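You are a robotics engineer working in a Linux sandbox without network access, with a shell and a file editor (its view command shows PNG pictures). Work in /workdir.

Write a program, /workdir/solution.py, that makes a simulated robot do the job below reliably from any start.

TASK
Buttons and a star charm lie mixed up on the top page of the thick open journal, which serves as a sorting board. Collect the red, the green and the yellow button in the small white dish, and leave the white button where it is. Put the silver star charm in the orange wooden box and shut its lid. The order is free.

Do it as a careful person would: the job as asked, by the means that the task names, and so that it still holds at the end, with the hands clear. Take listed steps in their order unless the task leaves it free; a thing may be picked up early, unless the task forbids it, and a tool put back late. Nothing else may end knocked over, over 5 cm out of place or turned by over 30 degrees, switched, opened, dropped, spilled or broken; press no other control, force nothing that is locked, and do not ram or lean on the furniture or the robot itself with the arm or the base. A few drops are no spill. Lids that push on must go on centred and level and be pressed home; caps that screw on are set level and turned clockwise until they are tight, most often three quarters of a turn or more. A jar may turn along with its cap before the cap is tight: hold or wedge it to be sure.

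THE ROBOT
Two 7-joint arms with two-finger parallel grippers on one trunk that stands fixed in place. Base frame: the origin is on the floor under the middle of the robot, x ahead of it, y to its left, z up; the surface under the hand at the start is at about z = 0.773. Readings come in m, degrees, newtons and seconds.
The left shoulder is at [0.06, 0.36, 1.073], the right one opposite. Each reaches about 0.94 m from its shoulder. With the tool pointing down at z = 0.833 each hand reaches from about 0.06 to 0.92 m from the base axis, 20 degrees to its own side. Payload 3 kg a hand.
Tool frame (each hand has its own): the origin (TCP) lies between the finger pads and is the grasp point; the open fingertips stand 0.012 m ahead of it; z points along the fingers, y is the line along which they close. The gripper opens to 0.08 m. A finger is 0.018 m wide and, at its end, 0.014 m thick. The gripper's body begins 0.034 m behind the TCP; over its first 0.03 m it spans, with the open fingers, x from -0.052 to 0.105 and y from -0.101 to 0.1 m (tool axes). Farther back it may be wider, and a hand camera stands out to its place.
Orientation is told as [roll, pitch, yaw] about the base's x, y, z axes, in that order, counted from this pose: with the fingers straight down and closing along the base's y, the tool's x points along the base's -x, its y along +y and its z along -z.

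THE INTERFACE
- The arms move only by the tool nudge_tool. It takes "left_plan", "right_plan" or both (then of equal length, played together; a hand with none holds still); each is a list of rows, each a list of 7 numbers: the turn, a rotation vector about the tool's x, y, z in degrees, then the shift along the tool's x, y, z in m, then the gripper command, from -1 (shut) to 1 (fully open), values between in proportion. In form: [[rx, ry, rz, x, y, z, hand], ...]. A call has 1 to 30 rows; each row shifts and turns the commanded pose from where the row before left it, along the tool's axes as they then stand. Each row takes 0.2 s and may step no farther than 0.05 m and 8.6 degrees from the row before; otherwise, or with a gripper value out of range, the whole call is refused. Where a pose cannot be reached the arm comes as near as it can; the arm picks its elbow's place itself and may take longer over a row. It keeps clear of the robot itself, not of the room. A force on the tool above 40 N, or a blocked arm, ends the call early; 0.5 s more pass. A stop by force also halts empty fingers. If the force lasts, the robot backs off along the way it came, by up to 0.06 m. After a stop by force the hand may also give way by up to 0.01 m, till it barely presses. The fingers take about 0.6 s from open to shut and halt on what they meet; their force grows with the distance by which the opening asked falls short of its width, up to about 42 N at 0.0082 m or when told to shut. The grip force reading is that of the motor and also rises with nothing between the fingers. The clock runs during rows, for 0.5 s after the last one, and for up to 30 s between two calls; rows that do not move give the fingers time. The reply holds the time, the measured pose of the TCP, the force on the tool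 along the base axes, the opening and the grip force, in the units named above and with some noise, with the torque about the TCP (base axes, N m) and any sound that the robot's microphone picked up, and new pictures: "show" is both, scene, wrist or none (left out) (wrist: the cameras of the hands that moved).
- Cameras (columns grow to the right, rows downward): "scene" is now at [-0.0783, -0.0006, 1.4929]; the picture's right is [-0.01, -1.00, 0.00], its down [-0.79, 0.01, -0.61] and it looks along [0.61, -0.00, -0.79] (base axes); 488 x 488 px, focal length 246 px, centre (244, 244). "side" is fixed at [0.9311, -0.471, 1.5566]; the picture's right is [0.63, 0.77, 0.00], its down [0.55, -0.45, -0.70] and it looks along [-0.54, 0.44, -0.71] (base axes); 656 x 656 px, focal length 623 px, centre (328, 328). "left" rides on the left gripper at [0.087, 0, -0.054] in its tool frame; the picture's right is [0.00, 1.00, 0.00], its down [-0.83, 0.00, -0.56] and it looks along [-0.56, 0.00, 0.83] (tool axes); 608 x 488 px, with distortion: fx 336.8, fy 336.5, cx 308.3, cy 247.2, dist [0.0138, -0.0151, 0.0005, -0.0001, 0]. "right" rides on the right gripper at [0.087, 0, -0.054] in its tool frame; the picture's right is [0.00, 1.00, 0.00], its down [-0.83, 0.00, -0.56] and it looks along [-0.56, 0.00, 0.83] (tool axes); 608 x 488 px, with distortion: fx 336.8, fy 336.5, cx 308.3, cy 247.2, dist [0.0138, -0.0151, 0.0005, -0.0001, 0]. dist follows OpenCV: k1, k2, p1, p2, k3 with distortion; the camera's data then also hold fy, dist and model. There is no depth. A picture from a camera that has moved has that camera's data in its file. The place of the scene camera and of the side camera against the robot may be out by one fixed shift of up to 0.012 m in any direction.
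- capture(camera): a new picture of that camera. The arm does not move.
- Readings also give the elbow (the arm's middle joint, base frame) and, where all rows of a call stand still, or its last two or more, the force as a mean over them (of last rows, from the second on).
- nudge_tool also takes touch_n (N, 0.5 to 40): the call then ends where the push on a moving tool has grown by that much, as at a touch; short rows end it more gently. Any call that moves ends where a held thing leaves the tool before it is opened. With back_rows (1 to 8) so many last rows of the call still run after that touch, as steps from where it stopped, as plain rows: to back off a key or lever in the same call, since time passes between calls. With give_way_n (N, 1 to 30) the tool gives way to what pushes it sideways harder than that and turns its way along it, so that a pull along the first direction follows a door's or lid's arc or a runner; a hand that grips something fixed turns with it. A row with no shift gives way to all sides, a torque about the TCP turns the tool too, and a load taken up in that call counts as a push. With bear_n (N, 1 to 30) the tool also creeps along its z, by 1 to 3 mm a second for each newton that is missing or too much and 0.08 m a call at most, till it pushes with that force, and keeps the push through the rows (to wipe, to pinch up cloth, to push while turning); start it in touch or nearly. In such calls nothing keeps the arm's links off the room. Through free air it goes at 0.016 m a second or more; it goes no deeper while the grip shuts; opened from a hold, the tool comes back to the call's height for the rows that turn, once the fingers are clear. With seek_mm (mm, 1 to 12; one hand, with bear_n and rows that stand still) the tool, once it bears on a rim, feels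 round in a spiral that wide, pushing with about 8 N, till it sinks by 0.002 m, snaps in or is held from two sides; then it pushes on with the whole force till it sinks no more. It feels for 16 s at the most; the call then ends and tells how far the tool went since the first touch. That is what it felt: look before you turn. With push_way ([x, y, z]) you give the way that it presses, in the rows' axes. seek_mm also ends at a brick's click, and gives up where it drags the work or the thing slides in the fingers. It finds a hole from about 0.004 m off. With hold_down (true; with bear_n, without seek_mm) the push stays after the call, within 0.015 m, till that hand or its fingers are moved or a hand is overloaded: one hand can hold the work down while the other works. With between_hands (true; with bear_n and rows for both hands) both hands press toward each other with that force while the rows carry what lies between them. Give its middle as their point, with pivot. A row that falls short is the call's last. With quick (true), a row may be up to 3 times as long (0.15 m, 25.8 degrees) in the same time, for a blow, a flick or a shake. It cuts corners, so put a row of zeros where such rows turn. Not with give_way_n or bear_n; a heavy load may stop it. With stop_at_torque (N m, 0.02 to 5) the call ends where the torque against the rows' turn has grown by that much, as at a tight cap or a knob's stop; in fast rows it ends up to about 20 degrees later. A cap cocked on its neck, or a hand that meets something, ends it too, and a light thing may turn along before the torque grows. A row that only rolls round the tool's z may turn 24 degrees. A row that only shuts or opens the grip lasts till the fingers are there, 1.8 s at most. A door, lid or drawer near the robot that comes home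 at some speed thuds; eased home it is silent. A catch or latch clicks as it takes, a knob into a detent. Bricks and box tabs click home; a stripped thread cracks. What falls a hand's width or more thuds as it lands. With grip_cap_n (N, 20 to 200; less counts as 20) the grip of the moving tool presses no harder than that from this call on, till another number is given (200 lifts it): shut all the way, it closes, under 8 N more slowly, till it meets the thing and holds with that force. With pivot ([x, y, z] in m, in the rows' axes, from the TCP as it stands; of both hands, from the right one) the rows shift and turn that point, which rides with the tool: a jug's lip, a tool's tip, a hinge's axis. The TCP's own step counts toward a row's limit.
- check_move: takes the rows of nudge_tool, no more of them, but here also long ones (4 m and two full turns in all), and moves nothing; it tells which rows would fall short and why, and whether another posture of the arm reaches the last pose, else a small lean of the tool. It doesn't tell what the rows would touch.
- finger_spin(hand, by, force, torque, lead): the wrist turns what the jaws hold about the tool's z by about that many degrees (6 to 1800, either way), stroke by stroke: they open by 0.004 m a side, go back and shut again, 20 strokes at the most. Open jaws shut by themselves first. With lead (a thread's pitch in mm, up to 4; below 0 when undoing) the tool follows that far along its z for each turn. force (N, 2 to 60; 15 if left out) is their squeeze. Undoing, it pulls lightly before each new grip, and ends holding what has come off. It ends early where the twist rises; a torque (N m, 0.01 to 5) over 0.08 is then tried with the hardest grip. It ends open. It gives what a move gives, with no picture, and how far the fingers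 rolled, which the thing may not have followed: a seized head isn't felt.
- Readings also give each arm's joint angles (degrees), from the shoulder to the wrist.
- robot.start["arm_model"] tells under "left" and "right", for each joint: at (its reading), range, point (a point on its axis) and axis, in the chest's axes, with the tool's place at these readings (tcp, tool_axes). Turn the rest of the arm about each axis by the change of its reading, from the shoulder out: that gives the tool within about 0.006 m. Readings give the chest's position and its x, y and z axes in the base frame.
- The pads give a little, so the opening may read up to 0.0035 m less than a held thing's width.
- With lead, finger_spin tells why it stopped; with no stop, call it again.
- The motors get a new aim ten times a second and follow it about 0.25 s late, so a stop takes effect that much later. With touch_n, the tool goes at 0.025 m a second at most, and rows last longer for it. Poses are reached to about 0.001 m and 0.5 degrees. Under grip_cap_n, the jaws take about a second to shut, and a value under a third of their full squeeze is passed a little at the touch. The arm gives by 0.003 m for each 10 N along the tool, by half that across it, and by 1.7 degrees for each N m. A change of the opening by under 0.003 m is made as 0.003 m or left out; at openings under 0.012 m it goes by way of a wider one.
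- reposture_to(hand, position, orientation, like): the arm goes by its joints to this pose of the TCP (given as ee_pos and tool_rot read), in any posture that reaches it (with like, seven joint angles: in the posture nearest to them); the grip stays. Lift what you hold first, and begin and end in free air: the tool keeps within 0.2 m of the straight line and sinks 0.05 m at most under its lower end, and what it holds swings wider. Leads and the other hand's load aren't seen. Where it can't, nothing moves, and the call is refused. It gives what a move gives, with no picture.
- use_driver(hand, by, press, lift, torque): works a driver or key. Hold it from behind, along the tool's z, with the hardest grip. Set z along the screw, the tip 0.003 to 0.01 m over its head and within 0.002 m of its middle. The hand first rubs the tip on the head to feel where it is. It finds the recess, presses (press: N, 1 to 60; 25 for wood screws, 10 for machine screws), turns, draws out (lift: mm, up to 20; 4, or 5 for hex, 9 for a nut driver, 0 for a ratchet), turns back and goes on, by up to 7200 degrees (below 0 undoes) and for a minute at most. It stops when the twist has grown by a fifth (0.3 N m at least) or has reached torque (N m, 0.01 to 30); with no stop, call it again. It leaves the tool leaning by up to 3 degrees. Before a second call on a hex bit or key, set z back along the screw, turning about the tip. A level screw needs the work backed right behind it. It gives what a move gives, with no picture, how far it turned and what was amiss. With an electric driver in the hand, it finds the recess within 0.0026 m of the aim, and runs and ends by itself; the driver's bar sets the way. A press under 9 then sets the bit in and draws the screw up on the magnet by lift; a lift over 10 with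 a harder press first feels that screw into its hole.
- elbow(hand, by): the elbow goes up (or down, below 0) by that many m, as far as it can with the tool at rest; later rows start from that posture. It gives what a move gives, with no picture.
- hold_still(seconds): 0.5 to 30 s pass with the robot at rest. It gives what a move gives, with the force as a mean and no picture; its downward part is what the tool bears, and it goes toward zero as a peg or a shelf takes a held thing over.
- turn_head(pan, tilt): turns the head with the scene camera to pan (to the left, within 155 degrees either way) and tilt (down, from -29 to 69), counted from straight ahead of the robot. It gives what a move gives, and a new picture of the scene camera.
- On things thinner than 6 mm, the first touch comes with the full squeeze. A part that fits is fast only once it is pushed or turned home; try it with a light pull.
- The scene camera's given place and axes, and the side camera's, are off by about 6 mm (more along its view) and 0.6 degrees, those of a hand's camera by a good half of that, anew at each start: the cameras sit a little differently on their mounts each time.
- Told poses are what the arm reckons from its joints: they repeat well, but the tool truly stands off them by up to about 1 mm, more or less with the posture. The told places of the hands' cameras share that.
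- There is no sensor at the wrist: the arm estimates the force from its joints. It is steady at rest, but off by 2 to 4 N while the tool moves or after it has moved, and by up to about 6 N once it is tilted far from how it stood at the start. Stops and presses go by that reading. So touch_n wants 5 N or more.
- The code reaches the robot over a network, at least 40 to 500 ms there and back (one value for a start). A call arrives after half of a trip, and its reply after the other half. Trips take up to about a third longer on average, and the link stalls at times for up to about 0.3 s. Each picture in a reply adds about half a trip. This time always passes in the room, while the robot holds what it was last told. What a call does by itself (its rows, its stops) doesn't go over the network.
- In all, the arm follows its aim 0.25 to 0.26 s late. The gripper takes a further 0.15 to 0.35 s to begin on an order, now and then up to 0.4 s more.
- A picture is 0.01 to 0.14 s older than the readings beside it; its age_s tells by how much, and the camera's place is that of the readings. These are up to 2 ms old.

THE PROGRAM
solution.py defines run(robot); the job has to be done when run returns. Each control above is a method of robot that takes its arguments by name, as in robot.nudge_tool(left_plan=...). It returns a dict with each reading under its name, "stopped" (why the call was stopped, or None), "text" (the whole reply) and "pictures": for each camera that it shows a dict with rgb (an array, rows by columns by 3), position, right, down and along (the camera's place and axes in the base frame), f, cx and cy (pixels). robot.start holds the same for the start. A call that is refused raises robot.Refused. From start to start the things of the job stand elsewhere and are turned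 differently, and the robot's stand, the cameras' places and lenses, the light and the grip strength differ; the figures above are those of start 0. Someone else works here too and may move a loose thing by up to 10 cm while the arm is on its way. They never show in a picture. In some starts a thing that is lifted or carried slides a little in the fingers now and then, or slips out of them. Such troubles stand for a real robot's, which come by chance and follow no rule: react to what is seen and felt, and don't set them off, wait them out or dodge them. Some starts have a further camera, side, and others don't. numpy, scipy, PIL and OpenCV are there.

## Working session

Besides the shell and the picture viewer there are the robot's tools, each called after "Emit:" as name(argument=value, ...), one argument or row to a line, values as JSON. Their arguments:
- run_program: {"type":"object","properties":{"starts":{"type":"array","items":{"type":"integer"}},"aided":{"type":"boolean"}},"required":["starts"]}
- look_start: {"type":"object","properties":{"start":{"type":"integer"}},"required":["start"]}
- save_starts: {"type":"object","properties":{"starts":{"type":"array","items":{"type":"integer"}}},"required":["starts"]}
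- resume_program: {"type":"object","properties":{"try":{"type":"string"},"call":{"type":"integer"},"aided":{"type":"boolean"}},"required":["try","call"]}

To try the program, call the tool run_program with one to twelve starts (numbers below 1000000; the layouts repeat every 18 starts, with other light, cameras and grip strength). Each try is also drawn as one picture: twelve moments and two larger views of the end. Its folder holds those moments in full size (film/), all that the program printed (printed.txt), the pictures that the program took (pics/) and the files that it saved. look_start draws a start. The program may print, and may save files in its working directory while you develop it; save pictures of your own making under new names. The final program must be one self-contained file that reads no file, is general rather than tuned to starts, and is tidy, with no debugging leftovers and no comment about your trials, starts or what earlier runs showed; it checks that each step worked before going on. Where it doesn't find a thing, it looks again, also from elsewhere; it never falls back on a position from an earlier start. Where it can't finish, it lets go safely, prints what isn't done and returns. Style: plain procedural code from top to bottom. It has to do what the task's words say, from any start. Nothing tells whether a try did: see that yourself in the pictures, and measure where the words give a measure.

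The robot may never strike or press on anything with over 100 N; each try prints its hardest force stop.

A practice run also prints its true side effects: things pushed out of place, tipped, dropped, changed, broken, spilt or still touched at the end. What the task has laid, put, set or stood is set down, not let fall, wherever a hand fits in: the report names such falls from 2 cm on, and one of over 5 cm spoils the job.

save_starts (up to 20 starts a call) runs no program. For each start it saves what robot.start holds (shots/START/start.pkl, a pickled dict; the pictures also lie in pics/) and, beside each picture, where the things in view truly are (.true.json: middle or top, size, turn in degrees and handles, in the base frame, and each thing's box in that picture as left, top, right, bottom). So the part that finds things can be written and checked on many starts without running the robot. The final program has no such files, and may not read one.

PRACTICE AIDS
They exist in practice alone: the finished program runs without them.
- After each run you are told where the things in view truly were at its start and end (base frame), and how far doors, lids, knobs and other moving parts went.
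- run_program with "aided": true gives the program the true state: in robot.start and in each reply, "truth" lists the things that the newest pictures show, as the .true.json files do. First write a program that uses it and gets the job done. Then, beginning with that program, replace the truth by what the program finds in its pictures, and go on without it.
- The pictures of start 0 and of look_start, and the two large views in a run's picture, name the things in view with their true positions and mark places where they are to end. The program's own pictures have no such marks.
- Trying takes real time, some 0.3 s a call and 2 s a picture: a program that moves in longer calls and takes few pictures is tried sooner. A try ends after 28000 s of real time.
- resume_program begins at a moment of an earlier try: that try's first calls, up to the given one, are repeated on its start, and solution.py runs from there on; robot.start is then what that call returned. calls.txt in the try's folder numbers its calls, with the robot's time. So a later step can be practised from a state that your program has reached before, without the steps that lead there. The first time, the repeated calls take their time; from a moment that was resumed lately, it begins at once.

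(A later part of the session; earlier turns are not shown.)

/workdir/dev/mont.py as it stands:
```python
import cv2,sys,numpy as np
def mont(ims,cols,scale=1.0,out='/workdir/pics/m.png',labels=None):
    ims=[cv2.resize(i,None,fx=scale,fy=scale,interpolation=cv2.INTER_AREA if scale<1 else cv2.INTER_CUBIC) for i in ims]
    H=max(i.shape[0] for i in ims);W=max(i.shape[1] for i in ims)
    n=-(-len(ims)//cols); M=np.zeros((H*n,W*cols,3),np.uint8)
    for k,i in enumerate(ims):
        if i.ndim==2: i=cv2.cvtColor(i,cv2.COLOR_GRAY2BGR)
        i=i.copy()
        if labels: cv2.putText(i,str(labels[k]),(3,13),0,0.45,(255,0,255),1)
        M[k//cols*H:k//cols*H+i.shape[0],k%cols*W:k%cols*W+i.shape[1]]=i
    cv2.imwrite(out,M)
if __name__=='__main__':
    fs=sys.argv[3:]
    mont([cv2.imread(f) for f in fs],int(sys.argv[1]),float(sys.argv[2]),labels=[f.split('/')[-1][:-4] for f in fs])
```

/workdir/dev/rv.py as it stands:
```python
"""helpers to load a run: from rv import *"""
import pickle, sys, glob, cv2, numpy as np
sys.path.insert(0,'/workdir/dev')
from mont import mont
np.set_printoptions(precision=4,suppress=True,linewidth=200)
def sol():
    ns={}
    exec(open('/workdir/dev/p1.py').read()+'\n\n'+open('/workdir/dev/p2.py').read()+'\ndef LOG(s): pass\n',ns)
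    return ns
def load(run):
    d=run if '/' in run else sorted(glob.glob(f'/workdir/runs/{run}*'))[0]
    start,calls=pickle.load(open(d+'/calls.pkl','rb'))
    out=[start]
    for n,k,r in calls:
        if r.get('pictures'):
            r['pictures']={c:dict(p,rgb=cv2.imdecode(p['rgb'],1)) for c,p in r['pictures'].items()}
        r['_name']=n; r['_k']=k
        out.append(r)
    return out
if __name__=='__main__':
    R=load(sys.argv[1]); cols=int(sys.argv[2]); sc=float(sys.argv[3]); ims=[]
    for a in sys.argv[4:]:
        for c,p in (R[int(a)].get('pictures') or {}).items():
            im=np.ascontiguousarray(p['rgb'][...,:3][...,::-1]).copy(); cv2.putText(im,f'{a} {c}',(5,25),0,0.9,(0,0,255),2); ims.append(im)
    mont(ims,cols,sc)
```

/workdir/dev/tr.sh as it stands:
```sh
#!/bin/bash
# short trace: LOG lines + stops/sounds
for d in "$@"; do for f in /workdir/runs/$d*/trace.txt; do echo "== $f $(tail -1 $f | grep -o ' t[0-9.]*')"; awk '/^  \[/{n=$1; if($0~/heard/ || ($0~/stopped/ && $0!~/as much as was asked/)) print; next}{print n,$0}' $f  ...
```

Emit:
run_program(
  starts=[11,12,13,14,15,16,17,1018,2019,3020],
)

```text
start 11: the program ran to its end; ended at 550 s after 244 calls; force stops 0; side effects: none; picture: runs/008_start11/film.png
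truly, at the start (base frame, m): star charm middle [0.62, -0.012, 0.824], turned -90.0 degrees; wooden trinket box middle [0.39, 0.306, 0.774], turned 131.0 degrees; trinket box lid middle [0.352, 0.273, 0.821], turned to 110.0 degrees (shut 0.0, open 110.0); button middle [0.617, -0.074, 0.824], turned -90.0 degrees; trinket dish middle [0.45, -0.041, 0.773], turned 170.0 degrees; button middle [0.674, -0.058, 0.824], turned -90.0 degrees; button middle [0.732, -0.042, 0.824], turned -90.0 degrees; eraser middle [0.52, 0.35, 0.766], turned -70.0 degrees; blank hang tag middle [0.535, 0.48, 0.761], turned -88.0 degrees; blank hang tag middle [0.615, 0.48, 0.761], turned -94.0 degrees; star charm middle [0.414, 0.29, 0.765], turned 140.0 degrees; star charm middle [0.376, 0.333, 0.765], turned -180.0 degrees; first journal insert middle [0.664, -0.023, 0.817], turned to -0.0 degrees (shut 0.0, open 180.0); seahorse chipboard shape middle [0.56, -0.151, 0.775], turned -90.0 degrees; lighthouse chipboard shape middle [0.562, -0.18, 0.775], turned -90.0 degrees; blank hang tag middle [0.69, 0.48, 0.761], turned -87.0 degrees
truly, at the end (base frame, m): star charm middle [0.392, 0.307, 0.765], turned -121.0 degrees; wooden trinket box middle [0.386, 0.302, 0.774], turned 132.0 degrees; trinket box lid middle [0.386, 0.302, 0.791], turned to -0.0 degrees (shut 0.0, open 110.0); button middle [0.448, -0.053, 0.766], turned -85.0 degrees; trinket dish middle [0.45, -0.041, 0.773], turned 170.0 degrees; button middle [0.449, -0.027, 0.766], turned -82.0 degrees; button middle [0.463, -0.041, 0.768], turned -29.0 degrees; glue cap middle [0.662, -0.46, 0.935], turned 162.0 degrees; star charm middle [0.371, 0.329, 0.765], turned -180.0 degrees; blank hang tag middle [0.535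, 0.48, 0.761], turned -88.0 degrees; kelp sticker middle [0.543, -0.404, 0.774], its own corners [[0.529, -0.375, 0.774], [0.529, -0.432, 0.774], [0.557, -0.432, 0.774], [0.557, -0.375, 0.774]], 100% lying open; star charm middle [0.41, 0.286, 0.765], turned 141.0 degrees; eraser middle [0.52, 0.35, 0.766], turned -70.0 degrees; fair winds sticker middle [0.576, -0.404, 0.774], its own corners [[0.564, -0.375, 0.774], [0.563, -0.432, 0.774], [0.588, -0.432, 0.774], [0.588, -0.375, 0.774]], 100% lying open; glue bottle middle [0.662, -0.46, 0.858], turned 162.0 degrees; bone folder middle [0.55, -0.621, 0.776], turned -78.0 degrees
truly, parts that move: trinket box lid turns from 0 (shut) to 110 (open) degrees: 110 at the start, -0 to 110 on the way, -0 at the end; first journal insert turns from 0 (shut) to 180 (open) degrees: -0 at the start, -0 to -0 on the way, 0 at the end; second journal insert turns from 0 (shut) to 175 (open) degrees: -0 at the start, -0 to -0 on the way, -0 at the end; third journal insert turns from 0 (shut) to 160 (open) degrees: -0 at the start, -0 to -0 on the way, -0 at the end; journal cover turns from 0 (shut) to 190 (open) degrees: 190 at the start, 190 to 190 on the way, 190 at the end
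Done.

start 12: the program ran to its end; ended at 187 s after 81 calls; force stops 0; side effects: none; picture: runs/008_start12/film.png
truly, at the start (base frame, m): star charm middle [0.62, -0.062, 0.824], turned -90.0 degrees; wooden trinket box middle [0.341, 0.131, 0.774], turned -31.0 degrees; trinket box lid middle [0.366, 0.174, 0.821], turned to 110.0 degrees (shut 0.0, open 110.0); button middle [0.617, -0.124, 0.824], turned -90.0 degrees; trinket dish middle [0.306, -0.127, 0.773], turned 114.0 degrees; button middle [0.674, -0.108, 0.824], turned -90.0 degrees; button middle [0.732, -0.092, 0.824], turned -90.0 degrees; eraser middle [0.52, 0.3, 0.766], turned -70.0 degrees; sailing boat chipboard shape middle [0.548, -0.267, 0.775], turned -90.0 degrees; lighthouse chipboard shape middle [0.562, -0.23, 0.775], turned -90.0 degrees; seahorse chipboard shape middle [0.56, -0.201, 0.775], turned -90.0 degrees; kelp chipboard shape middle [0.55, -0.311, 0.775], turned -90.0 degrees; journal cover middle [0.636, 0.04, 0.81], turned to 190.0 degrees (shut 0.0, open 190.0); blank hang tag middle [0.615, 0.43, 0.761], turned -94.0 degrees; blank hang tag middle [0.535, 0.43, 0.761], turned -88.0 degrees; ink pad lid middle [0.8, 0.33, 0.777], turned -90.0 degrees
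truly, at the end (base frame, m): star charm middle [0.337, 0.128, 0.765], turned 42.0 degrees; wooden trinket box middle [0.344, 0.136, 0.774], turned -30.0 degrees; trinket box lid middle [0.344, 0.136, 0.791], turned to -0.0 degrees (shut 0.0, open 110.0); button middle [0.294, -0.12, 0.766], turned -79.0 degrees; trinket dish middle [0.306, -0.127, 0.773], turned 114.0 degrees; button middle [0.316, -0.12, 0.766], turned 35.0 degrees; button middle [0.304, -0.14, 0.766], turned -76.0 degrees; glue cap middle [0.662, -0.51, 0.935], turned 162.0 degrees; kelp sticker middle [0.543, -0.454, 0.774], its own corners [[0.529, -0.425, 0.774], [0.529, -0.482, 0.774], [0.557, -0.482, 0.774], [0.557, -0.425, 0.774]], 100% lying open; blank hang tag middle [0.535, 0.43, 0.761], turned -88.0 degrees; fair winds sticker middle [0.576, -0.454, 0.774], its own corners [[0.563, -0.425, 0.774], [0.563, -0.482, 0.774], [0.588, -0.482, 0.774], [0.588, -0.425, 0.774]], 100% lying open; starfish sticker middle [0.571, -0.392, 0.774], its own corners [[0.551, -0.366, 0.774], [0.551, -0.418, 0.774], [0.601, -0.418, 0.774], [0.601, -0.366, 0.774]], 100% lying open; glue bottle middle [0.662, -0.51, 0.858], turned 162.0 degrees; eraser middle [0.52, 0.3, 0.766], turned -70.0 degrees; kelp chipboard shape middle [0.55, -0.311, 0.775], turned -90.0 degrees; herring sticker middle [0.62, -0.455, 0.774], its own corners [[0.596, -0.427, 0.774], [0.596, -0.483, 0.774], [0.644, -0.483, 0.774], [0.644, -0.427, 0.774]], 100% lying open
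truly, parts that move: trinket box lid turns from 0 (shut) to 110 (open) degrees: 110 at the start, -0 to 110 on the way, -0 at the end; journal cover turns from 0 (shut) to 190 (open) degrees: 190 at the start, 190 to 190 on the way, 190 at the end; first journal insert turns from 0 (shut) to 180 (open) degrees: -0 at the start, -0 to -0 on the way, 0 at the end; second journal insert turns from 0 (shut) to 175 (open) degrees: -0 at the start, -0 to -0 on the way, -0 at the end; third journal insert turns from 0 (shut) to 160 (open) degrees: -0 at the start, -0 to -0 on the way, -0 at the end
Not done: the green button is not in the dish.

start 13: the program ran to its end; ended at 182 s after 83 calls; force stops 0; side effects: none; picture: runs/008_start13/film.png
truly, at the start (base frame, m): star charm middle [0.67, 0.038, 0.824], turned -90.0 degrees; wooden trinket box middle [0.346, 0.152, 0.774], turned -101.0 degrees; trinket box lid middle [0.395, 0.142, 0.821], turned to 110.0 degrees (shut 0.0, open 110.0); button middle [0.667, -0.024, 0.824], turned -90.0 degrees; trinket dish middle [0.318, -0.186, 0.773], turned -90.0 degrees; button middle [0.724, -0.008, 0.824], turned -90.0 degrees; button middle [0.782, 0.008, 0.824], turned -90.0 degrees; glue cap middle [0.712, -0.41, 0.935], turned 162.0 degrees; journal cover middle [0.686, 0.14, 0.81], turned to 190.0 degrees (shut 0.0, open 190.0); eraser middle [0.57, 0.4, 0.766], turned -70.0 degrees; kelp chipboard shape middle [0.6, -0.211, 0.775], turned -90.0 degrees; sailing boat chipboard shape middle [0.598, -0.167, 0.775], turned -90.0 degrees; sea picture sheet middle [0.729, -0.219, 0.775], its own corners [[0.61, -0.139, 0.775], [0.64, -0.332, 0.774], [0.846, -0.296, 0.774], [0.817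, -0.109, 0.775]], 100% lying open; lighthouse chipboard shape middle [0.612, -0.13, 0.775], turned -90.0 degrees; rope border sticker middle [0.721, -0.245, 0.774], its own corners [[0.578, -0.239, 0.774], [0.578, -0.25, 0.774], [0.865, -0.25, 0.774], [0.865, -0.239, 0.774]], 100% lying open; chipboard backing board middle [0.717, -0.152, 0.773], turned -90.0 degrees
truly, at the end (base frame, m): star charm middle [0.34, 0.155, 0.765], turned 115.0 degrees; wooden trinket box middle [0.351, 0.151, 0.774], turned -101.0 degrees; trinket box lid middle [0.351, 0.152, 0.791], turned to -0.0 degrees (shut 0.0, open 110.0); button middle [0.305, -0.197, 0.766], turned -114.0 degrees; trinket dish middle [0.318, -0.187, 0.773], turned -90.0 degrees; button middle [0.328, -0.194, 0.766], turned 146.0 degrees; button middle [0.314, -0.173, 0.766], turned -125.0 degrees; eraser middle [0.57, 0.4, 0.766], turned -70.0 degrees; glue cap middle [0.712, -0.41, 0.935], turned 162.0 degrees; blank hang tag middle [0.585, 0.53, 0.761], turned -88.0 degrees; bone folder middle [0.6, -0.571, 0.776], turned -78.0 degrees; kelp sticker middle [0.593, -0.354, 0.774], its own corners [[0.579, -0.325, 0.774], [0.579, -0.382, 0.774], [0.607, -0.382, 0.774], [0.607, -0.325, 0.774]], 100% lying open; fair winds sticker middle [0.626, -0.354, 0.774], its own corners [[0.614, -0.325, 0.774], [0.614, -0.382, 0.774], [0.638, -0.382, 0.774], [0.638, -0.325, 0.774]], 100% lying open; glue bottle middle [0.712, -0.41, 0.858], turned 162.0 degrees; star charm middle [0.348, 0.18, 0.765], turned -92.0 degrees; starfish sticker middle [0.621, -0.292, 0.774], its own corners [[0.601, -0.266, 0.774], [0.601, -0.318, 0.774], [0.651, -0.318, 0.774], [0.651, -0.266, 0.774]], 100% lying open
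truly, parts that move: trinket box lid turns from 0 (shut) to 110 (open) degrees: 110 at the start, -0 to 110 on the way, -0 at the end; journal cover turns from 0 (shut) to 190 (open) degrees: 190 at the start, 190 to 190 on the way, 190 at the end; first journal insert turns from 0 (shut) to 180 (open) degrees: -0 at the start, -0 to -0 on the way, 0 at the end; second journal insert turns from 0 (shut) to 175 (open) degrees: -0 at the start, -0 to -0 on the way, -0 at the end; third journal insert turns from 0 (shut) to 160 (open) degrees: -0 at the start, -0 to -0 on the way, -0 at the end
Done.

start 14: the program ran to its end; ended at 160 s after 66 calls; force stops 0; side effects: none; picture: runs/008_start14/film.png
truly, at the start (base frame, m): star charm middle [0.72, -0.062, 0.824], turned -90.0 degrees; wooden trinket box middle [0.416, -0.116, 0.774], turned 27.0 degrees; trinket box lid middle [0.393, -0.071, 0.821], turned to 110.0 degrees (shut 0.0, open 110.0); button middle [0.717, -0.124, 0.824], turned -90.0 degrees; trinket dish middle [0.485, -0.272, 0.773], turned 26.0 degrees; button middle [0.774, -0.108, 0.824], turned -90.0 degrees; button middle [0.832, -0.092, 0.824], turned -90.0 degrees; journal cover middle [0.736, 0.04, 0.81], turned to 190.0 degrees (shut 0.0, open 190.0); eraser middle [0.62, 0.3, 0.766], turned -70.0 degrees; kelp chipboard shape middle [0.65, -0.31, 0.775], turned -90.0 degrees; star charm middle [0.446, -0.109, 0.765], turned 76.0 degrees; sailing boat chipboard shape middle [0.648, -0.267, 0.775], turned -90.0 degrees; starfish sticker middle [0.671, -0.392, 0.774], its own corners [[0.651, -0.366, 0.774], [0.651, -0.418, 0.774], [0.701, -0.418, 0.774], [0.701, -0.366, 0.774]], 100% lying open;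 kelp sticker middle [0.643, -0.454, 0.774], its own corners [[0.629, -0.425, 0.774], [0.629, -0.482, 0.774], [0.657, -0.482, 0.774], [0.657, -0.425, 0.774]], 100% lying open; fair winds sticker middle [0.676, -0.454, 0.774], its own corners [[0.664, -0.425, 0.774], [0.664, -0.482, 0.774], [0.688, -0.482, 0.774], [0.688, -0.425, 0.774]], 100% lying open; lighthouse chipboard shape middle [0.662, -0.23, 0.775], turned -90.0 degrees
truly, at the end (base frame, m): star charm middle [0.421, -0.119, 0.765], turned 64.0 degrees; wooden trinket box middle [0.413, -0.111, 0.774], turned 27.0 degrees; trinket box lid middle [0.413, -0.111, 0.791], turned to -0.0 degrees (shut 0.0, open 110.0); button middle [0.477, -0.263, 0.766], turned -93.0 degrees; trinket dish middle [0.485, -0.272, 0.773], turned 26.0 degrees; button middle [0.488, -0.286, 0.766], turned -74.0 degrees; button middle [0.494, -0.269, 0.769], turned -39.0 degrees; kelp sticker middle [0.643, -0.454, 0.774], its own corners [[0.629, -0.425, 0.774], [0.629, -0.482, 0.774], [0.657, -0.482, 0.774], [0.657, -0.425, 0.774]], 100% lying open; blank hang tag middle [0.635, 0.43, 0.761], turned -88.0 degrees; glue cap middle [0.762, -0.51, 0.935], turned 162.0 degrees; fair winds sticker middle [0.676, -0.454, 0.774], its own corners [[0.664, -0.425, 0.774], [0.664, -0.482, 0.774], [0.688, -0.482, 0.774], [0.688, -0.425, 0.774]], 100% lying open; starfish sticker middle [0.671, -0.392, 0.774], its own corners [[0.651, -0.366, 0.774], [0.651, -0.418, 0.774], [0.701, -0.418, 0.774], [0.701, -0.366, 0.774]], 100% lying open; eraser middle [0.62, 0.3, 0.766], turned -70.0 degrees; kelp chipboard shape middle [0.65, -0.31, 0.775], turned -90.0 degrees
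truly, parts that move: trinket box lid turns from 0 (shut) to 110 (open) degrees: 110 at the start, -0 to 110 on the way, -0 at the end; journal cover turns from 0 (shut) to 190 (open) degrees: 190 at the start, 190 to 190 on the way, 190 at the end; first journal insert turns from 0 (shut) to 180 (open) degrees: -0 at the start, -0 to -0 on the way, 0 at the end; second journal insert turns from 0 (shut) to 175 (open) degrees: -0 at the start, -0 to -0 on the way, -0 at the end; third journal insert turns from 0 (shut) to 160 (open) degrees: -0 at the start, -0 to -0 on the way, -0 at the end
Done.

start 15: the program ran to its end; ended at 172 s after 68 calls; force stops 0; side effects: none; picture: runs/008_start15/film.png
truly, at the start (base frame, m): star charm middle [0.62, -0.012, 0.824], turned -90.0 degrees; wooden trinket box middle [0.393, 0.257, 0.774], turned 79.0 degrees; trinket box lid middle [0.344, 0.267, 0.821], turned to 110.0 degrees (shut 0.0, open 110.0); button middle [0.617, -0.074, 0.824], turned -90.0 degrees; trinket dish middle [0.381, -0.204, 0.773], turned 69.0 degrees; button middle [0.674, -0.058, 0.824], turned -90.0 degrees; button middle [0.732, -0.042, 0.824], turned -90.0 degrees; eraser middle [0.52, 0.35, 0.766], turned -70.0 degrees; first journal insert middle [0.664, -0.023, 0.817], turned to -0.0 degrees (shut 0.0, open 180.0); second journal insert middle [0.666, -0.023, 0.806], turned to -0.0 degrees (shut 0.0, open 175.0); button middle [0.697, 0.01, 0.824], turned -90.0 degrees; third journal insert middle [0.668, -0.026, 0.794], turned to -0.0 degrees (shut 0.0, open 160.0); star charm middle [0.406, 0.285, 0.765], turned 128.0 degrees; jellyfish chipboard shape middle [0.655, -0.158, 0.775], turned -90.0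 degrees; blank hang tag middle [0.535, 0.48, 0.761], turned -88.0 degrees; blank hang tag middle [0.615, 0.48, 0.761], turned -94.0 degrees
truly, at the end (base frame, m): star charm middle [0.397, 0.255, 0.765], turned -174.0 degrees; wooden trinket box middle [0.388, 0.258, 0.774], turned 79.0 degrees; trinket box lid middle [0.388, 0.258, 0.791], turned to -0.0 degrees (shut 0.0, open 110.0); button middle [0.371, -0.213, 0.766], turned -110.0 degrees; trinket dish middle [0.382, -0.205, 0.773], turned 69.0 degrees; button middle [0.395, -0.207, 0.766], turned -165.0 degrees; button middle [0.38, -0.191, 0.768], turned -65.0 degrees; glue cap middle [0.662, -0.46, 0.935], turned 162.0 degrees; blank hang tag middle [0.535, 0.48, 0.761], turned -88.0 degrees; kelp sticker middle [0.543, -0.404, 0.774], its own corners [[0.529, -0.375, 0.774], [0.529, -0.432, 0.774], [0.557, -0.432, 0.774], [0.557, -0.375, 0.774]], 100% lying open; star charm middle [0.4, 0.286, 0.765], turned 128.0 degrees; eraser middle [0.52, 0.35, 0.766], turned -70.0 degrees; fair winds sticker middle [0.576, -0.404, 0.774], its own corners [[0.564, -0.375, 0.774], [0.564, -0.432, 0.774], [0.588, -0.432, 0.774], [0.588, -0.375, 0.774]], 100% lying open; glue bottle middle [0.662, -0.46, 0.858], turned 162.0 degrees; bone folder middle [0.55, -0.62, 0.776], turned -78.0 degrees; starfish sticker middle [0.571, -0.342, 0.774], its own corners [[0.551, -0.316, 0.774], [0.551, -0.368, 0.774], [0.601, -0.368, 0.774], [0.601, -0.316, 0.774]], 100% lying open
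truly, parts that move: trinket box lid turns from 0 (shut) to 110 (open) degrees: 110 at the start, -0 to 110 on the way, -0 at the end; first journal insert turns from 0 (shut) to 180 (open) degrees: -0 at the start, -0 to -0 on the way, 0 at the end; second journal insert turns from 0 (shut) to 175 (open) degrees: -0 at the start, -0 to -0 on the way, -0 at the end; third journal insert turns from 0 (shut) to 160 (open) degrees: -0 at the start, -0 to -0 on the way, -0 at the end; journal cover turns from 0 (shut) to 190 (open) degrees: 190 at the start, 190 to 190 on the way, 190 at the end
Done.

start 16: the program ran to its end; ended at 172 s after 71 calls; force stops 0; side effects: none; picture: runs/008_start16/film.png
truly, at the start (base frame, m): star charm middle [0.72, 0.038, 0.824], turned -90.0 degrees; wooden trinket box middle [0.422, 0.343, 0.774], turned 81.0 degrees; trinket box lid middle [0.373, 0.351, 0.821], turned to 110.0 degrees (shut 0.0, open 110.0); button middle [0.717, -0.024, 0.824], turned -90.0 degrees; trinket dish middle [0.386, -0.088, 0.773], turned -8.0 degrees; button middle [0.774, -0.008, 0.824], turned -90.0 degrees; button middle [0.832, 0.008, 0.824], turned -90.0 degrees; star charm middle [0.434, 0.371, 0.765], turned 130.0 degrees; star charm middle [0.425, 0.314, 0.765], turned 90.0 degrees; eraser middle [0.62, 0.4, 0.766], turned -70.0 degrees; sailing boat chipboard shape middle [0.648, -0.167, 0.775], turned -90.0 degrees; seahorse chipboard shape middle [0.66, -0.101, 0.775], turned -90.0 degrees; lighthouse chipboard shape middle [0.662, -0.13, 0.775], turned -90.0 degrees; kelp chipboard shape middle [0.65, -0.21, 0.775], turned -90.0 degrees; blank hang tag middle [0.635, 0.53, 0.761], turned -88.0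 degrees; first journal insert middle [0.764, 0.027, 0.817], turned to -0.0 degrees (shut 0.0, open 180.0)
truly, at the end (base frame, m): star charm middle [0.417, 0.342, 0.765], turned 158.0 degrees; wooden trinket box middle [0.417, 0.343, 0.774], turned 82.0 degrees; trinket box lid middle [0.417, 0.343, 0.791], turned to -0.0 degrees (shut 0.0, open 110.0); button middle [0.377, -0.098, 0.766], turned -103.0 degrees; trinket dish middle [0.387, -0.088, 0.773], turned -8.0 degrees; button middle [0.402, -0.088, 0.766], turned -54.0 degrees; button middle [0.382, -0.071, 0.766], turned -125.0 degrees; star charm middle [0.411, 0.374, 0.765], turned 134.0 degrees; star charm middle [0.404, 0.317, 0.765], turned 91.0 degrees; eraser middle [0.62, 0.4, 0.766], turned -70.0 degrees; bone folder middle [0.65, -0.57, 0.776], turned -78.0 degrees; kelp sticker middle [0.643, -0.354, 0.774], its own corners [[0.629, -0.325, 0.774], [0.629, -0.382, 0.774], [0.657, -0.382, 0.774], [0.657, -0.325, 0.774]], 100% lying open; glue cap middle [0.762, -0.41, 0.935], turned 162.0 degrees
truly, parts that move: trinket box lid turns from 0 (shut) to 110 (open) degrees: 110 at the start, -0 to 110 on the way, -0 at the end; first journal insert turns from 0 (shut) to 180 (open) degrees: -0 at the start, -0 to -0 on the way, 0 at the end; journal cover turns from 0 (shut) to 190 (open) degrees: 190 at the start, 190 to 190 on the way, 190 at the end; second journal insert turns from 0 (shut) to 175 (open) degrees: -0 at the start, -0 to -0 on the way, -0 at the end; third journal insert turns from 0 (shut) to 160 (open) degrees: -0 at the start, -0 to -0 on the way, -0 at the end
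Done.

start 17: the program ran to its end; ended at 187 s after 71 calls; force stops 0; side effects: none; picture: runs/008_start17/film.png
truly, at the start (base frame, m): star charm middle [0.67, 0.038, 0.824], turned -90.0 degrees; wooden trinket box middle [0.415, 0.366, 0.774], turned 143.0 degrees; trinket box lid middle [0.385, 0.326, 0.821], turned to 110.0 degrees (shut 0.0, open 110.0); button middle [0.667, -0.024, 0.824], turned -90.0 degrees; trinket dish middle [0.388, -0.27, 0.773], turned -141.0 degrees; button middle [0.724, -0.008, 0.824], turned -90.0 degrees; button middle [0.782, 0.008, 0.824], turned -90.0 degrees; star charm middle [0.442, 0.355, 0.765], turned 152.0 degrees; seahorse chipboard shape middle [0.61, -0.101, 0.775], turned -90.0 degrees; lighthouse chipboard shape middle [0.612, -0.13, 0.775], turned -90.0 degrees; sailing boat chipboard shape middle [0.598, -0.167, 0.775], turned -90.0 degrees; star charm middle [0.396, 0.39, 0.765], turned -168.0 degrees; eraser middle [0.57, 0.4, 0.766], turned -70.0 degrees; kelp chipboard shape middle [0.6, -0.21, 0.775], turned -90.0 degrees; first journal insert middle [0.714, 0.027, 0.817], turned to -0.0 degrees (shut 0.0, open 180.0); second journal insert middle [0.716, 0.027, 0.806], turned to -0.0 degrees (shut 0.0, open 175.0)
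truly, at the end (base frame, m): star charm middle [0.419, 0.368, 0.765], turned -71.0 degrees; wooden trinket box middle [0.412, 0.361, 0.774], turned 144.0 degrees; trinket box lid middle [0.412, 0.361, 0.791], turned to -0.0 degrees (shut 0.0, open 110.0); button middle [0.376, -0.266, 0.766], turned -86.0 degrees; trinket dish middle [0.39, -0.272, 0.773], turned -141.0 degrees; button middle [0.392, -0.284, 0.766], turned -66.0 degrees; button middle [0.399, -0.264, 0.768], turned -26.0 degrees; star charm middle [0.392, 0.385, 0.765], turned -168.0 degrees; star charm middle [0.439, 0.351, 0.765], turned 153.0 degrees; eraser middle [0.57, 0.4, 0.766], turned -70.0 degrees; glue cap middle [0.712, -0.41, 0.935], turned 162.0 degrees; blank hang tag middle [0.585, 0.53, 0.761], turned -88.0 degrees; bone folder middle [0.6, -0.57, 0.776], turned -78.0 degrees; kelp sticker middle [0.593, -0.354, 0.774], its own corners [[0.579, -0.325, 0.774], [0.579, -0.382, 0.774], [0.607, -0.382, 0.774], [0.607, -0.325, 0.774]], 100% lying open; fair winds sticker middle [0.626, -0.354, 0.774], its own corners [[0.614, -0.325, 0.774], [0.614, -0.382, 0.774], [0.638, -0.382, 0.774], [0.638, -0.325, 0.774]], 100% lying open; glue bottle middle [0.712, -0.41, 0.858], turned 162.0 degrees
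truly, parts that move: trinket box lid turns from 0 (shut) to 110 (open) degrees: 110 at the start, -0 to 110 on the way, -0 at the end; first journal insert turns from 0 (shut) to 180 (open) degrees: -0 at the start, -0 to -0 on the way, 0 at the end; second journal insert turns from 0 (shut) to 175 (open) degrees: -0 at the start, -0 to -0 on the way, -0 at the end; third journal insert turns from 0 (shut) to 160 (open) degrees: -0 at the start, -0 to -0 on the way, -0 at the end; journal cover turns from 0 (shut) to 190 (open) degrees: 190 at the start, 190 to 190 on the way, 190 at the end
Done.

start 1018: the program ran to its end; ended at 212 s after 83 calls; force stops 0; side effects: none; picture: runs/008_start1018/film.png
truly, at the start (base frame, m): star charm middle [0.62, -0.062, 0.824], turned -90.0 degrees; wooden trinket box middle [0.425, 0.032, 0.774], turned 81.0 degrees; trinket box lid middle [0.376, 0.04, 0.821], turned to 110.0 degrees (shut 0.0, open 110.0); button middle [0.617, -0.124, 0.824], turned -90.0 degrees; trinket dish middle [0.439, -0.098, 0.773], turned -176.0 degrees; button middle [0.674, -0.108, 0.824], turned -90.0 degrees; button middle [0.732, -0.092, 0.824], turned -90.0 degrees; chipboard backing board middle [0.667, -0.252, 0.773], turned -90.0 degrees; jellyfish page middle [0.701, -0.29, 0.775], its own corners [[0.624, -0.163, 0.775], [0.608, -0.405, 0.774], [0.774, -0.418, 0.774], [0.796, -0.174, 0.775]], 100% lying open; jellyfish chipboard shape middle [0.655, -0.208, 0.775], turned -90.0 degrees; creased pop-up paper middle [0.71, -0.316, 0.781], its own corners [[0.692, -0.295, 0.776], [0.688, -0.334, 0.776], [0.727, -0.337, 0.776], [0.731, -0.298, 0.776]], 99% lying open; sea picture sheet middle [0.679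, -0.319, 0.775], its own corners [[0.559, -0.239, 0.775], [0.59, -0.432, 0.774], [0.796, -0.396, 0.774], [0.767, -0.209, 0.775]], 100% lying open; striped paper square middle [0.722, -0.231, 0.777], its own corners [[0.696, -0.218, 0.777], [0.71, -0.257, 0.777], [0.748, -0.244, 0.777], [0.735, -0.205, 0.777]], 100% lying open; octopus paper square middle [0.724, -0.23, 0.776], its own corners [[0.71, -0.205, 0.776], [0.699, -0.244, 0.776], [0.738, -0.256, 0.776], [0.75, -0.216, 0.776]], 100% lying open; rope border sticker middle [0.671, -0.345, 0.774], its own corners [[0.528, -0.339, 0.774], [0.528, -0.35, 0.774], [0.815, -0.35, 0.774], [0.815, -0.339, 0.774]], 100% lying open; lighthouse chipboard shape middle [0.562, -0.23, 0.775], turned -90.0 degrees
truly, at the end (base frame, m): star charm middle [0.429, 0.033, 0.765], turned 153.0 degrees; wooden trinket box middle [0.421, 0.033, 0.774], turned 81.0 degrees; trinket box lid middle [0.421, 0.033, 0.791], turned to -0.0 degrees (shut 0.0, open 110.0); button middle [0.432, -0.109, 0.766], turned -92.0 degrees; trinket dish middle [0.439, -0.098, 0.773], turned -176.0 degrees; button middle [0.432, -0.089, 0.768], turned -44.0 degrees; button middle [0.454, -0.099, 0.766], turned -63.0 degrees; glue cap middle [0.662, -0.51, 0.935], turned 162.0 degrees; kelp sticker middle [0.543, -0.454, 0.774], its own corners [[0.529, -0.425, 0.774], [0.529, -0.482, 0.774], [0.557, -0.482, 0.774], [0.557, -0.425, 0.774]], 100% lying open; blank hang tag middle [0.535, 0.43, 0.761], turned -88.0 degrees; fair winds sticker middle [0.576, -0.454, 0.774], its own corners [[0.563, -0.425, 0.774], [0.563, -0.482, 0.774], [0.588, -0.482, 0.774], [0.588, -0.425, 0.774]], 100% lying open; starfish sticker middle [0.571, -0.392, 0.774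], its own corners [[0.551, -0.366, 0.774], [0.551, -0.418, 0.774], [0.601, -0.418, 0.774], [0.601, -0.366, 0.774]], 100% lying open; glue bottle middle [0.662, -0.51, 0.858], turned 162.0 degrees; eraser middle [0.52, 0.3, 0.766], turned -70.0 degrees; kelp chipboard shape middle [0.55, -0.311, 0.775], turned -90.0 degrees; herring sticker middle [0.62, -0.455, 0.774], its own corners [[0.596, -0.427, 0.774], [0.596, -0.483, 0.774], [0.644, -0.483, 0.774], [0.644, -0.427, 0.774]], 100% lying open
truly, parts that move: trinket box lid turns from 0 (shut) to 110 (open) degrees: 110 at the start, -0 to 110 on the way, -0 at the end; first journal insert turns from 0 (shut) to 180 (open) degrees: -0 at the start, -0 to -0 on the way, 0 at the end; second journal insert turns from 0 (shut) to 175 (open) degrees: -0 at the start, -0 to -0 on the way, -0 at the end; third journal insert turns from 0 (shut) to 160 (open) degrees: -0 at the start, -0 to -0 on the way, -0 at the end; journal cover turns from 0 (shut) to 190 (open) degrees: 190 at the start, 190 to 190 on the way, 190 at the end
Not done: the red button is not in the dish.

start 2019: the program ran to its end; ended at 170 s after 69 calls; force stops 0; side effects: none; picture: runs/008_start2019/film.png
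truly, at the start (base frame, m): star charm middle [0.67, -0.012, 0.824], turned -90.0 degrees; wooden trinket box middle [0.416, 0.17, 0.774], turned 30.0 degrees; trinket box lid middle [0.391, 0.213, 0.821], turned to 110.0 degrees (shut 0.0, open 110.0); button middle [0.667, -0.074, 0.824], turned -90.0 degrees; trinket dish middle [0.454, -0.349, 0.773], turned -138.0 degrees; button middle [0.724, -0.058, 0.824], turned -90.0 degrees; button middle [0.782, -0.042, 0.824], turned -90.0 degrees; sailing boat chipboard shape middle [0.598, -0.217, 0.775], turned -90.0 degrees; lighthouse chipboard shape middle [0.612, -0.18, 0.775], turned -90.0 degrees; seahorse chipboard shape middle [0.61, -0.151, 0.775], turned -90.0 degrees; kelp chipboard shape middle [0.6, -0.26, 0.775], turned -90.0 degrees; eraser middle [0.57, 0.35, 0.766], turned -70.0 degrees; starfish sticker middle [0.621, -0.342, 0.774], its own corners [[0.601, -0.316, 0.774], [0.601, -0.368, 0.774], [0.651, -0.368, 0.774], [0.651, -0.316, 0.774]], 100% lying open; jellyfish chipboard shape middle [0.705, -0.158, 0.775], turned -90.0 degrees; chipboard backing board middle [0.717, -0.202, 0.773], turned -90.0 degrees; blank hang tag middle [0.585, 0.48, 0.761], turned -88.0 degrees
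truly, at the end (base frame, m): star charm middle [0.42, 0.167, 0.765], turned 103.0 degrees; wooden trinket box middle [0.414, 0.175, 0.774], turned 31.0 degrees; trinket box lid middle [0.414, 0.175, 0.791], turned to -0.0 degrees (shut 0.0, open 110.0); button middle [0.45, -0.363, 0.766], turned -93.0 degrees; trinket dish middle [0.456, -0.35, 0.773], turned -137.0 degrees; button middle [0.449, -0.339, 0.766], turned -41.0 degrees; button middle [0.47, -0.351, 0.766], turned -63.0 degrees; glue cap middle [0.712, -0.46, 0.935], turned 162.0 degrees; blank hang tag middle [0.585, 0.48, 0.761], turned -88.0 degrees; kelp sticker middle [0.593, -0.404, 0.774], its own corners [[0.579, -0.375, 0.774], [0.579, -0.432, 0.774], [0.607, -0.432, 0.774], [0.607, -0.375, 0.774]], 100% lying open; eraser middle [0.57, 0.35, 0.766], turned -70.0 degrees; fair winds sticker middle [0.626, -0.404, 0.774], its own corners [[0.614, -0.375, 0.774], [0.614, -0.432, 0.774], [0.638, -0.432, 0.774], [0.638, -0.375, 0.774]], 100% lying open; bone folder middle [0.6, -0.62, 0.776], turned -78.0 degrees; starfish sticker middle [0.621, -0.342, 0.774], its own corners [[0.601, -0.316, 0.774], [0.601, -0.368, 0.774], [0.651, -0.368, 0.774], [0.651, -0.316, 0.774]], 100% lying open; glue bottle middle [0.712, -0.46, 0.858], turned 162.0 degrees; star charm middle [0.444, 0.184, 0.765], turned 80.0 degrees
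truly, parts that move: trinket box lid turns from 0 (shut) to 110 (open) degrees: 110 at the start, -0 to 110 on the way, -0 at the end; first journal insert turns from 0 (shut) to 180 (open) degrees: -0 at the start, -0 to -0 on the way, 0 at the end; second journal insert turns from 0 (shut) to 175 (open) degrees: -0 at the start, -0 to -0 on the way, -0 at the end; third journal insert turns from 0 (shut) to 160 (open) degrees: -0 at the start, -0 to -0 on the way, -0 at the end; journal cover turns from 0 (shut) to 190 (open) degrees: 190 at the start, 190 to 190 on the way, 190 at the end
Done.

start 3020: the program ran to its end; ended at 187 s after 66 calls; force stops 0; side effects: none; picture: runs/008_start3020/film.png
truly, at the start (base frame, m): star charm middle [0.72, -0.062, 0.824], turned -90.0 degrees; wooden trinket box middle [0.416, -0.116, 0.774], turned 27.0 degrees; trinket box lid middle [0.393, -0.071, 0.821], turned to 110.0 degrees (shut 0.0, open 110.0); button middle [0.717, -0.124, 0.824], turned -90.0 degrees; trinket dish middle [0.485, -0.272, 0.773], turned 26.0 degrees; button middle [0.774, -0.108, 0.824], turned -90.0 degrees; button middle [0.832, -0.092, 0.824], turned -90.0 degrees; star charm middle [0.446, -0.109, 0.765], turned 76.0 degrees; star charm middle [0.395, -0.136, 0.765], turned 36.0 degrees; journal cover middle [0.736, 0.04, 0.81], turned to 190.0 degrees (shut 0.0, open 190.0); first journal insert middle [0.764, -0.073, 0.817], turned to -0.0 degrees (shut 0.0, open 180.0); second journal insert middle [0.766, -0.074, 0.806], turned to -0.0 degrees (shut 0.0, open 175.0); kelp chipboard shape middle [0.65, -0.311, 0.775], turned -90.0 degrees; button middle [0.797, -0.04, 0.824], turned -90.0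 degrees; sailing boat chipboard shape middle [0.648, -0.267, 0.775], turned -90.0 degrees; third journal insert middle [0.768, -0.076, 0.794], turned to -0.0 degrees (shut 0.0, open 160.0)
truly, at the end (base frame, m): star charm middle [0.418, -0.123, 0.765], turned 100.0 degrees; wooden trinket box middle [0.414, -0.112, 0.774], turned 27.0 degrees; trinket box lid middle [0.414, -0.112, 0.791], turned to -0.0 degrees (shut 0.0, open 110.0); button middle [0.478, -0.287, 0.766], turned -91.0 degrees; trinket dish middle [0.483, -0.273, 0.773], turned 27.0 degrees; button middle [0.472, -0.266, 0.766], turned -34.0 degrees; button middle [0.492, -0.272, 0.768], turned -50.0 degrees; kelp sticker middle [0.643, -0.454, 0.774], its own corners [[0.629, -0.425, 0.774], [0.629, -0.482, 0.774], [0.657, -0.482, 0.774], [0.657, -0.425, 0.774]], 100% lying open; blank hang tag middle [0.635, 0.43, 0.761], turned -88.0 degrees; glue cap middle [0.762, -0.51, 0.935], turned 162.0 degrees; fair winds sticker middle [0.676, -0.454, 0.774], its own corners [[0.663, -0.425, 0.774], [0.663, -0.482, 0.774], [0.688, -0.482, 0.774], [0.688, -0.425, 0.774]], 100% lying open; starfish sticker middle [0.671, -0.392, 0.774], its own corners [[0.651, -0.366, 0.774], [0.651, -0.418, 0.774], [0.701, -0.418, 0.774], [0.701, -0.367, 0.774]], 100% lying open; eraser middle [0.62, 0.3, 0.766], turned -70.0 degrees; kelp chipboard shape middle [0.65, -0.311, 0.775], turned -90.0 degrees
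truly, parts that move: trinket box lid turns from 0 (shut) to 110 (open) degrees: 110 at the start, -0 to 110 on the way, -0 at the end; journal cover turns from 0 (shut) to 190 (open) degrees: 190 at the start, 190 to 190 on the way, 190 at the end; first journal insert turns from 0 (shut) to 180 (open) degrees: -0 at the start, -0 to -0 on the way, 0 at the end; second journal insert turns from 0 (shut) to 175 (open) degrees: -0 at the start, -0 to -0 on the way, -0 at the end; third journal insert turns from 0 (shut) to 160 (open) degrees: -0 at the start, -0 to -0 on the way, -0 at the end
Done.
```

```bash
cd /workdir
W=110 dev/tr.sh 008_start11 | grep -v -E 'search .* \[|grip' | awk '{k=$2" "$3" "($4=="[]"||$4=="None"); if(k!=p) print; p=k}' | grep -v 'None' | uniq -f1 -w 14 | head -60; for s in 12 1018; do W=110 dev/tr.sh 008_start$s | tail -8; done; W=110 dev/tr.sh 008_start13 | grep -E 'stopped|False|failed|touch'
```

```text
== /workdir/runs/008_start11/trace.txt  t550.2
[4] spot star [] [0.35, 0.15, 0.1]
[5] spot star [([ 0.6189, -0.0168, 0.8159, 53.6364])] [0.93, 0.16, 0.0]
[9] touch star rise -1.7 seen True off 1.1 0.4 yaw -109 pitch 0 pose [ 0.6204 -0.0124 0.823 53.5438]
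[12] spot box [([ 0.3888, 0.3036, 0.7512, 220.017 , 110. ])] []
[14] box [ 0.3888 0.3036 0.7512 220.017 110. ] yaw -140 rise 7.7 orange 0.86
[16] put star True at [0.3978 0.3112 0.8092]
[17] spot box [([ 0.3899, 0.3043, 0.7584, 220.7859, 110. ])] []
[18] lid box [ 0.3918 0.304 0.7586 220.3677 110. ] was [ 0.3899 0.3043 0.7584 220.7859 110. ]
 [22] nudge left n17 t69.0 [0.3815, 0.3125, 0.8034] [0.1, 0.1, -49.3] w0.08 ['heard: thud'] 
[26] lid touched True rise 1.4
[27] spot red [([ 0.6136, -0.0734, 0.8277])] []
[31] touch red rise 0.1 seen True off -0.7 -0.1 yaw -109 pitch 0 pose [ 0.6167 -0.0758 0.8223]
[34] spot dish [([ 0.4497, -0.042 , 0.7588])] []
[36] dish [ 0.4497 -0.042 0.7588] rise -0.4 pale 1.00
[38] put red True at [ 0.4461 -0.0545 0.8099]
[39] spot dish [([ 0.4499, -0.0423, 0.7589])] []
[39] inside {'red': ([ 0.447 , -0.0537, 0.7669])}
[40] spot green [([ 0.6745, -0.0564, 0.8285])] []
[44] touch green rise 0.3 seen True off 0.2 -0.2 yaw -93 pitch 0 pose [ 0.6746 -0.0603 0.8224]
[47] spot dish [([ 0.4498, -0.042 , 0.7587])] []
[49] dish [ 0.4498 -0.042 0.7587] rise 0.5 pale 1.00
[51] put green True at [ 0.4484 -0.0291 0.8103]
[52] spot dish [([ 0.4498, -0.0422, 0.7587])] []
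[52] inside {'red': ([ 0.4461, -0.0539, 0.7667]), 'green': ([ 0.4478, -0.0245, 0.7667])}
[54] spot yellow [([ 0.73 , -0.0428, 0.8234])] []
[58] touch yellow rise 1.4 seen True off -0.9 0.1 yaw -36 pitch 0 pose [ 0.732 -0.0421 0.8228]
[61] spot dish [] []
[62] spot dish [([ 0.4478, -0.0411, 0.7585])] []
[63] spot dish [] []
[64] spot dish [([ 0.4478, -0.0413, 0.7587])] []
[65] spot dish [] []
[66] spot dish [([ 0.4479, -0.0411, 0.7586])] []
[67] spot dish [] []
[68] spot dish [([ 0.4479, -0.0413, 0.7587])] []
[69] spot dish [] []
[70] spot dish [([ 0.4477, -0.0414, 0.7586])] []
[71] spot dish [] []
[72] spot dish [([ 0.4476, -0.0412, 0.7586])] []
[72] put yellow False at [ 0.4469 -0.0407 0.9791]
[77] spot yellow [([ 0.7304, -0.0418, 0.8237])] []
[81] touch yellow rise 1.1 seen True off -0.6 0.4 yaw -36 pitch 0 pose [ 0.7328 -0.0425 0.8226]
[84] spot dish [] []
[85] spot dish [([ 0.4477, -0.0411, 0.7586])] []
[86] spot dish [] []
[87] spot dish [([ 0.4477, -0.0412, 0.7585])] []
[88] spot dish [] []
[89] spot dish [([ 0.4478, -0.0415, 0.7585])] []
[90] spot dish [] []
[91] spot dish [([ 0.4476, -0.0412, 0.7586])] []
[92] spot dish [] []
[93] spot dish [([ 0.4478, -0.041 , 0.7587])] []
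[94] spot dish [] []
[95] spot dish [([ 0.4477, -0.0412, 0.7589])] []
[95] put yellow False at [ 0.4474 -0.0415 0.9801]
[100] spot yellow [([ 0.7294, -0.0421, 0.8246])] []
[104] touch yellow rise 1.2 seen True off -0.2 0.0 yaw -36 pitch 0 pose [ 0.7318 -0.0425 0.8226]
[107] spot dish [] []
[108] spot dish [([ 0.4477, -0.0415, 0.7588])] []
[109] spot dish [] []
[77] spot green [([ 0.3144, -0.122 , 0.7718])] []
[77] search green [ 0.3144 -0.122 0.7718]
[78] spot dish [([ 0.3052, -0.1262, 0.7594])] []
[78] inside {'red': ([ 0.291 , -0.1214, 0.7674]), 'yellow': ([ 0.3032, -0.1409, 0.7674])}
[79] spot green [([ 0.3137, -0.1251, 0.7791])] []
[79] search green [ 0.3137 -0.1251 0.7791]
[80] spot dish [([ 0.3053, -0.1263, 0.7593])] []
[80] inside {'red': ([ 0.2913, -0.1213, 0.7673]), 'yellow': ([ 0.3032, -0.141 , 0.7673])}
[79] spot red [([ 0.435 , -0.1083, 0.7685])] []
[79] search red [ 0.435 -0.1083 0.7685]
[80] spot dish [([ 0.4404, -0.0969, 0.7587])] []
[80] inside {'green': ([ 0.4331, -0.088 , 0.7667]), 'yellow': ([ 0.4558, -0.097 , 0.7667])}
[81] spot red [([ 0.4349, -0.1083, 0.7675])] []
[81] search red [ 0.4349 -0.1083 0.7675]
[82] spot dish [([ 0.4401, -0.0968, 0.7585])] []
[82] inside {'green': ([ 0.4327, -0.0878, 0.7665]), 'yellow': ([ 0.4556, -0.0972, 0.7665])}
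[12] touch star rise 1.0 seen True off -0.2 0.7 yaw -216 pitch 0 pose [ 0.6693 0.0401 0.8227 54.6439]
[30] lid touched True rise 0.1
[36] touch red rise 1.3 seen True off -1.4 -0.1 yaw 60 pitch 0 pose [ 0.6675 -0.0234 0.8227]
[49] touch green rise 2.2 seen True off -2.1 1.0 yaw 72 pitch 0 pose [ 0.7246 -0.0076 0.8229]
[52] touch green rise 0.1 seen True off 0.5 0.1 yaw 72 pitch 0 pose [ 0.7247 -0.0075 0.823 ]
 [55] nudge left n14 t123.8 [0.4175, -0.143, 0.8572] [-0.2, 0.0, 51.2] w0.0 PIC stopped in row 10 (left hand):
[55] put green False at [ 0.4175 -0.143 0.8572]
[60] touch green rise 1.5 seen True off -0.8 -0.1 yaw 15 pitch 0 pose [ 0.4739 -0.125 0.7603]
[73] touch yellow rise 1.6 seen True off -1.2 -0.3 yaw -218 pitch 4 pose [0.7815 0.0089 0.8226]
```

```bash
cd /workdir/dev && cat > t7.py <<'EOF'
from rv import *
S=sol(); ims=[];L=[]
for run,i in (('008_start11',61),('008_start11',62),('008_start12',80),('008_start1018',82)):
    R=load(run); h=list(R[i]['pictures'])[0]; arm=S['describe_arm'](R[0],h)
    v=S['hand_view'](R[i],h,arm['error'],arm['gains']); S['DEBUG']=[]
    d=S['find_dishes'](v); print(run,i,[(p,round(float(a),2),round(float(b),2),round(float(c),2)) for p,a,b,c in S['DEBUG'][:2]])
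    im=np.ascontiguousarray(R[i]['pictures'][h]['rgb'][...,::-1]).copy()
    for c,col in (('red',(255,0,255)),('green',(255,255,0))):
        cs=cv2.findContours(S['colour_mask'](v['hsv'],c).astype(np.uint8),cv2.RETR_LIST,1)[0]; cv2.drawContours(im,cs,-1,col,1)
    ims.append(im[60:400,130:480])
mont(ims,4,1)
EOF
python3 t7.py
```

```text
008_start11 61 [(array([ 0.449 , -0.0416,  0.7589]), 0.74, 1.0, 1.0), (array([ 0.4341, -0.0157,  0.761 ]), 0.22, 0.52, 1.0)]
008_start11 62 [(array([ 0.448 , -0.0414,  0.7584]), 0.94, 1.0, 1.0), (array([ 0.5477, -0.1763,  0.7641]), 0.51, 0.63, 0.87)]
008_start12 80 [(array([ 0.3051, -0.1262,  0.7591]), 0.95, 1.0, 1.0), (array([0.3355, 0.1008, 0.76  ]), 0.4, 0.0, 0.95)]
008_start1018 82 [(array([ 0.4401, -0.0966,  0.7591]), 0.96, 1.0, 1.0), (array([0.4192, 0.0252, 0.7554]), 0.49, 0.0, 0.83)]
```

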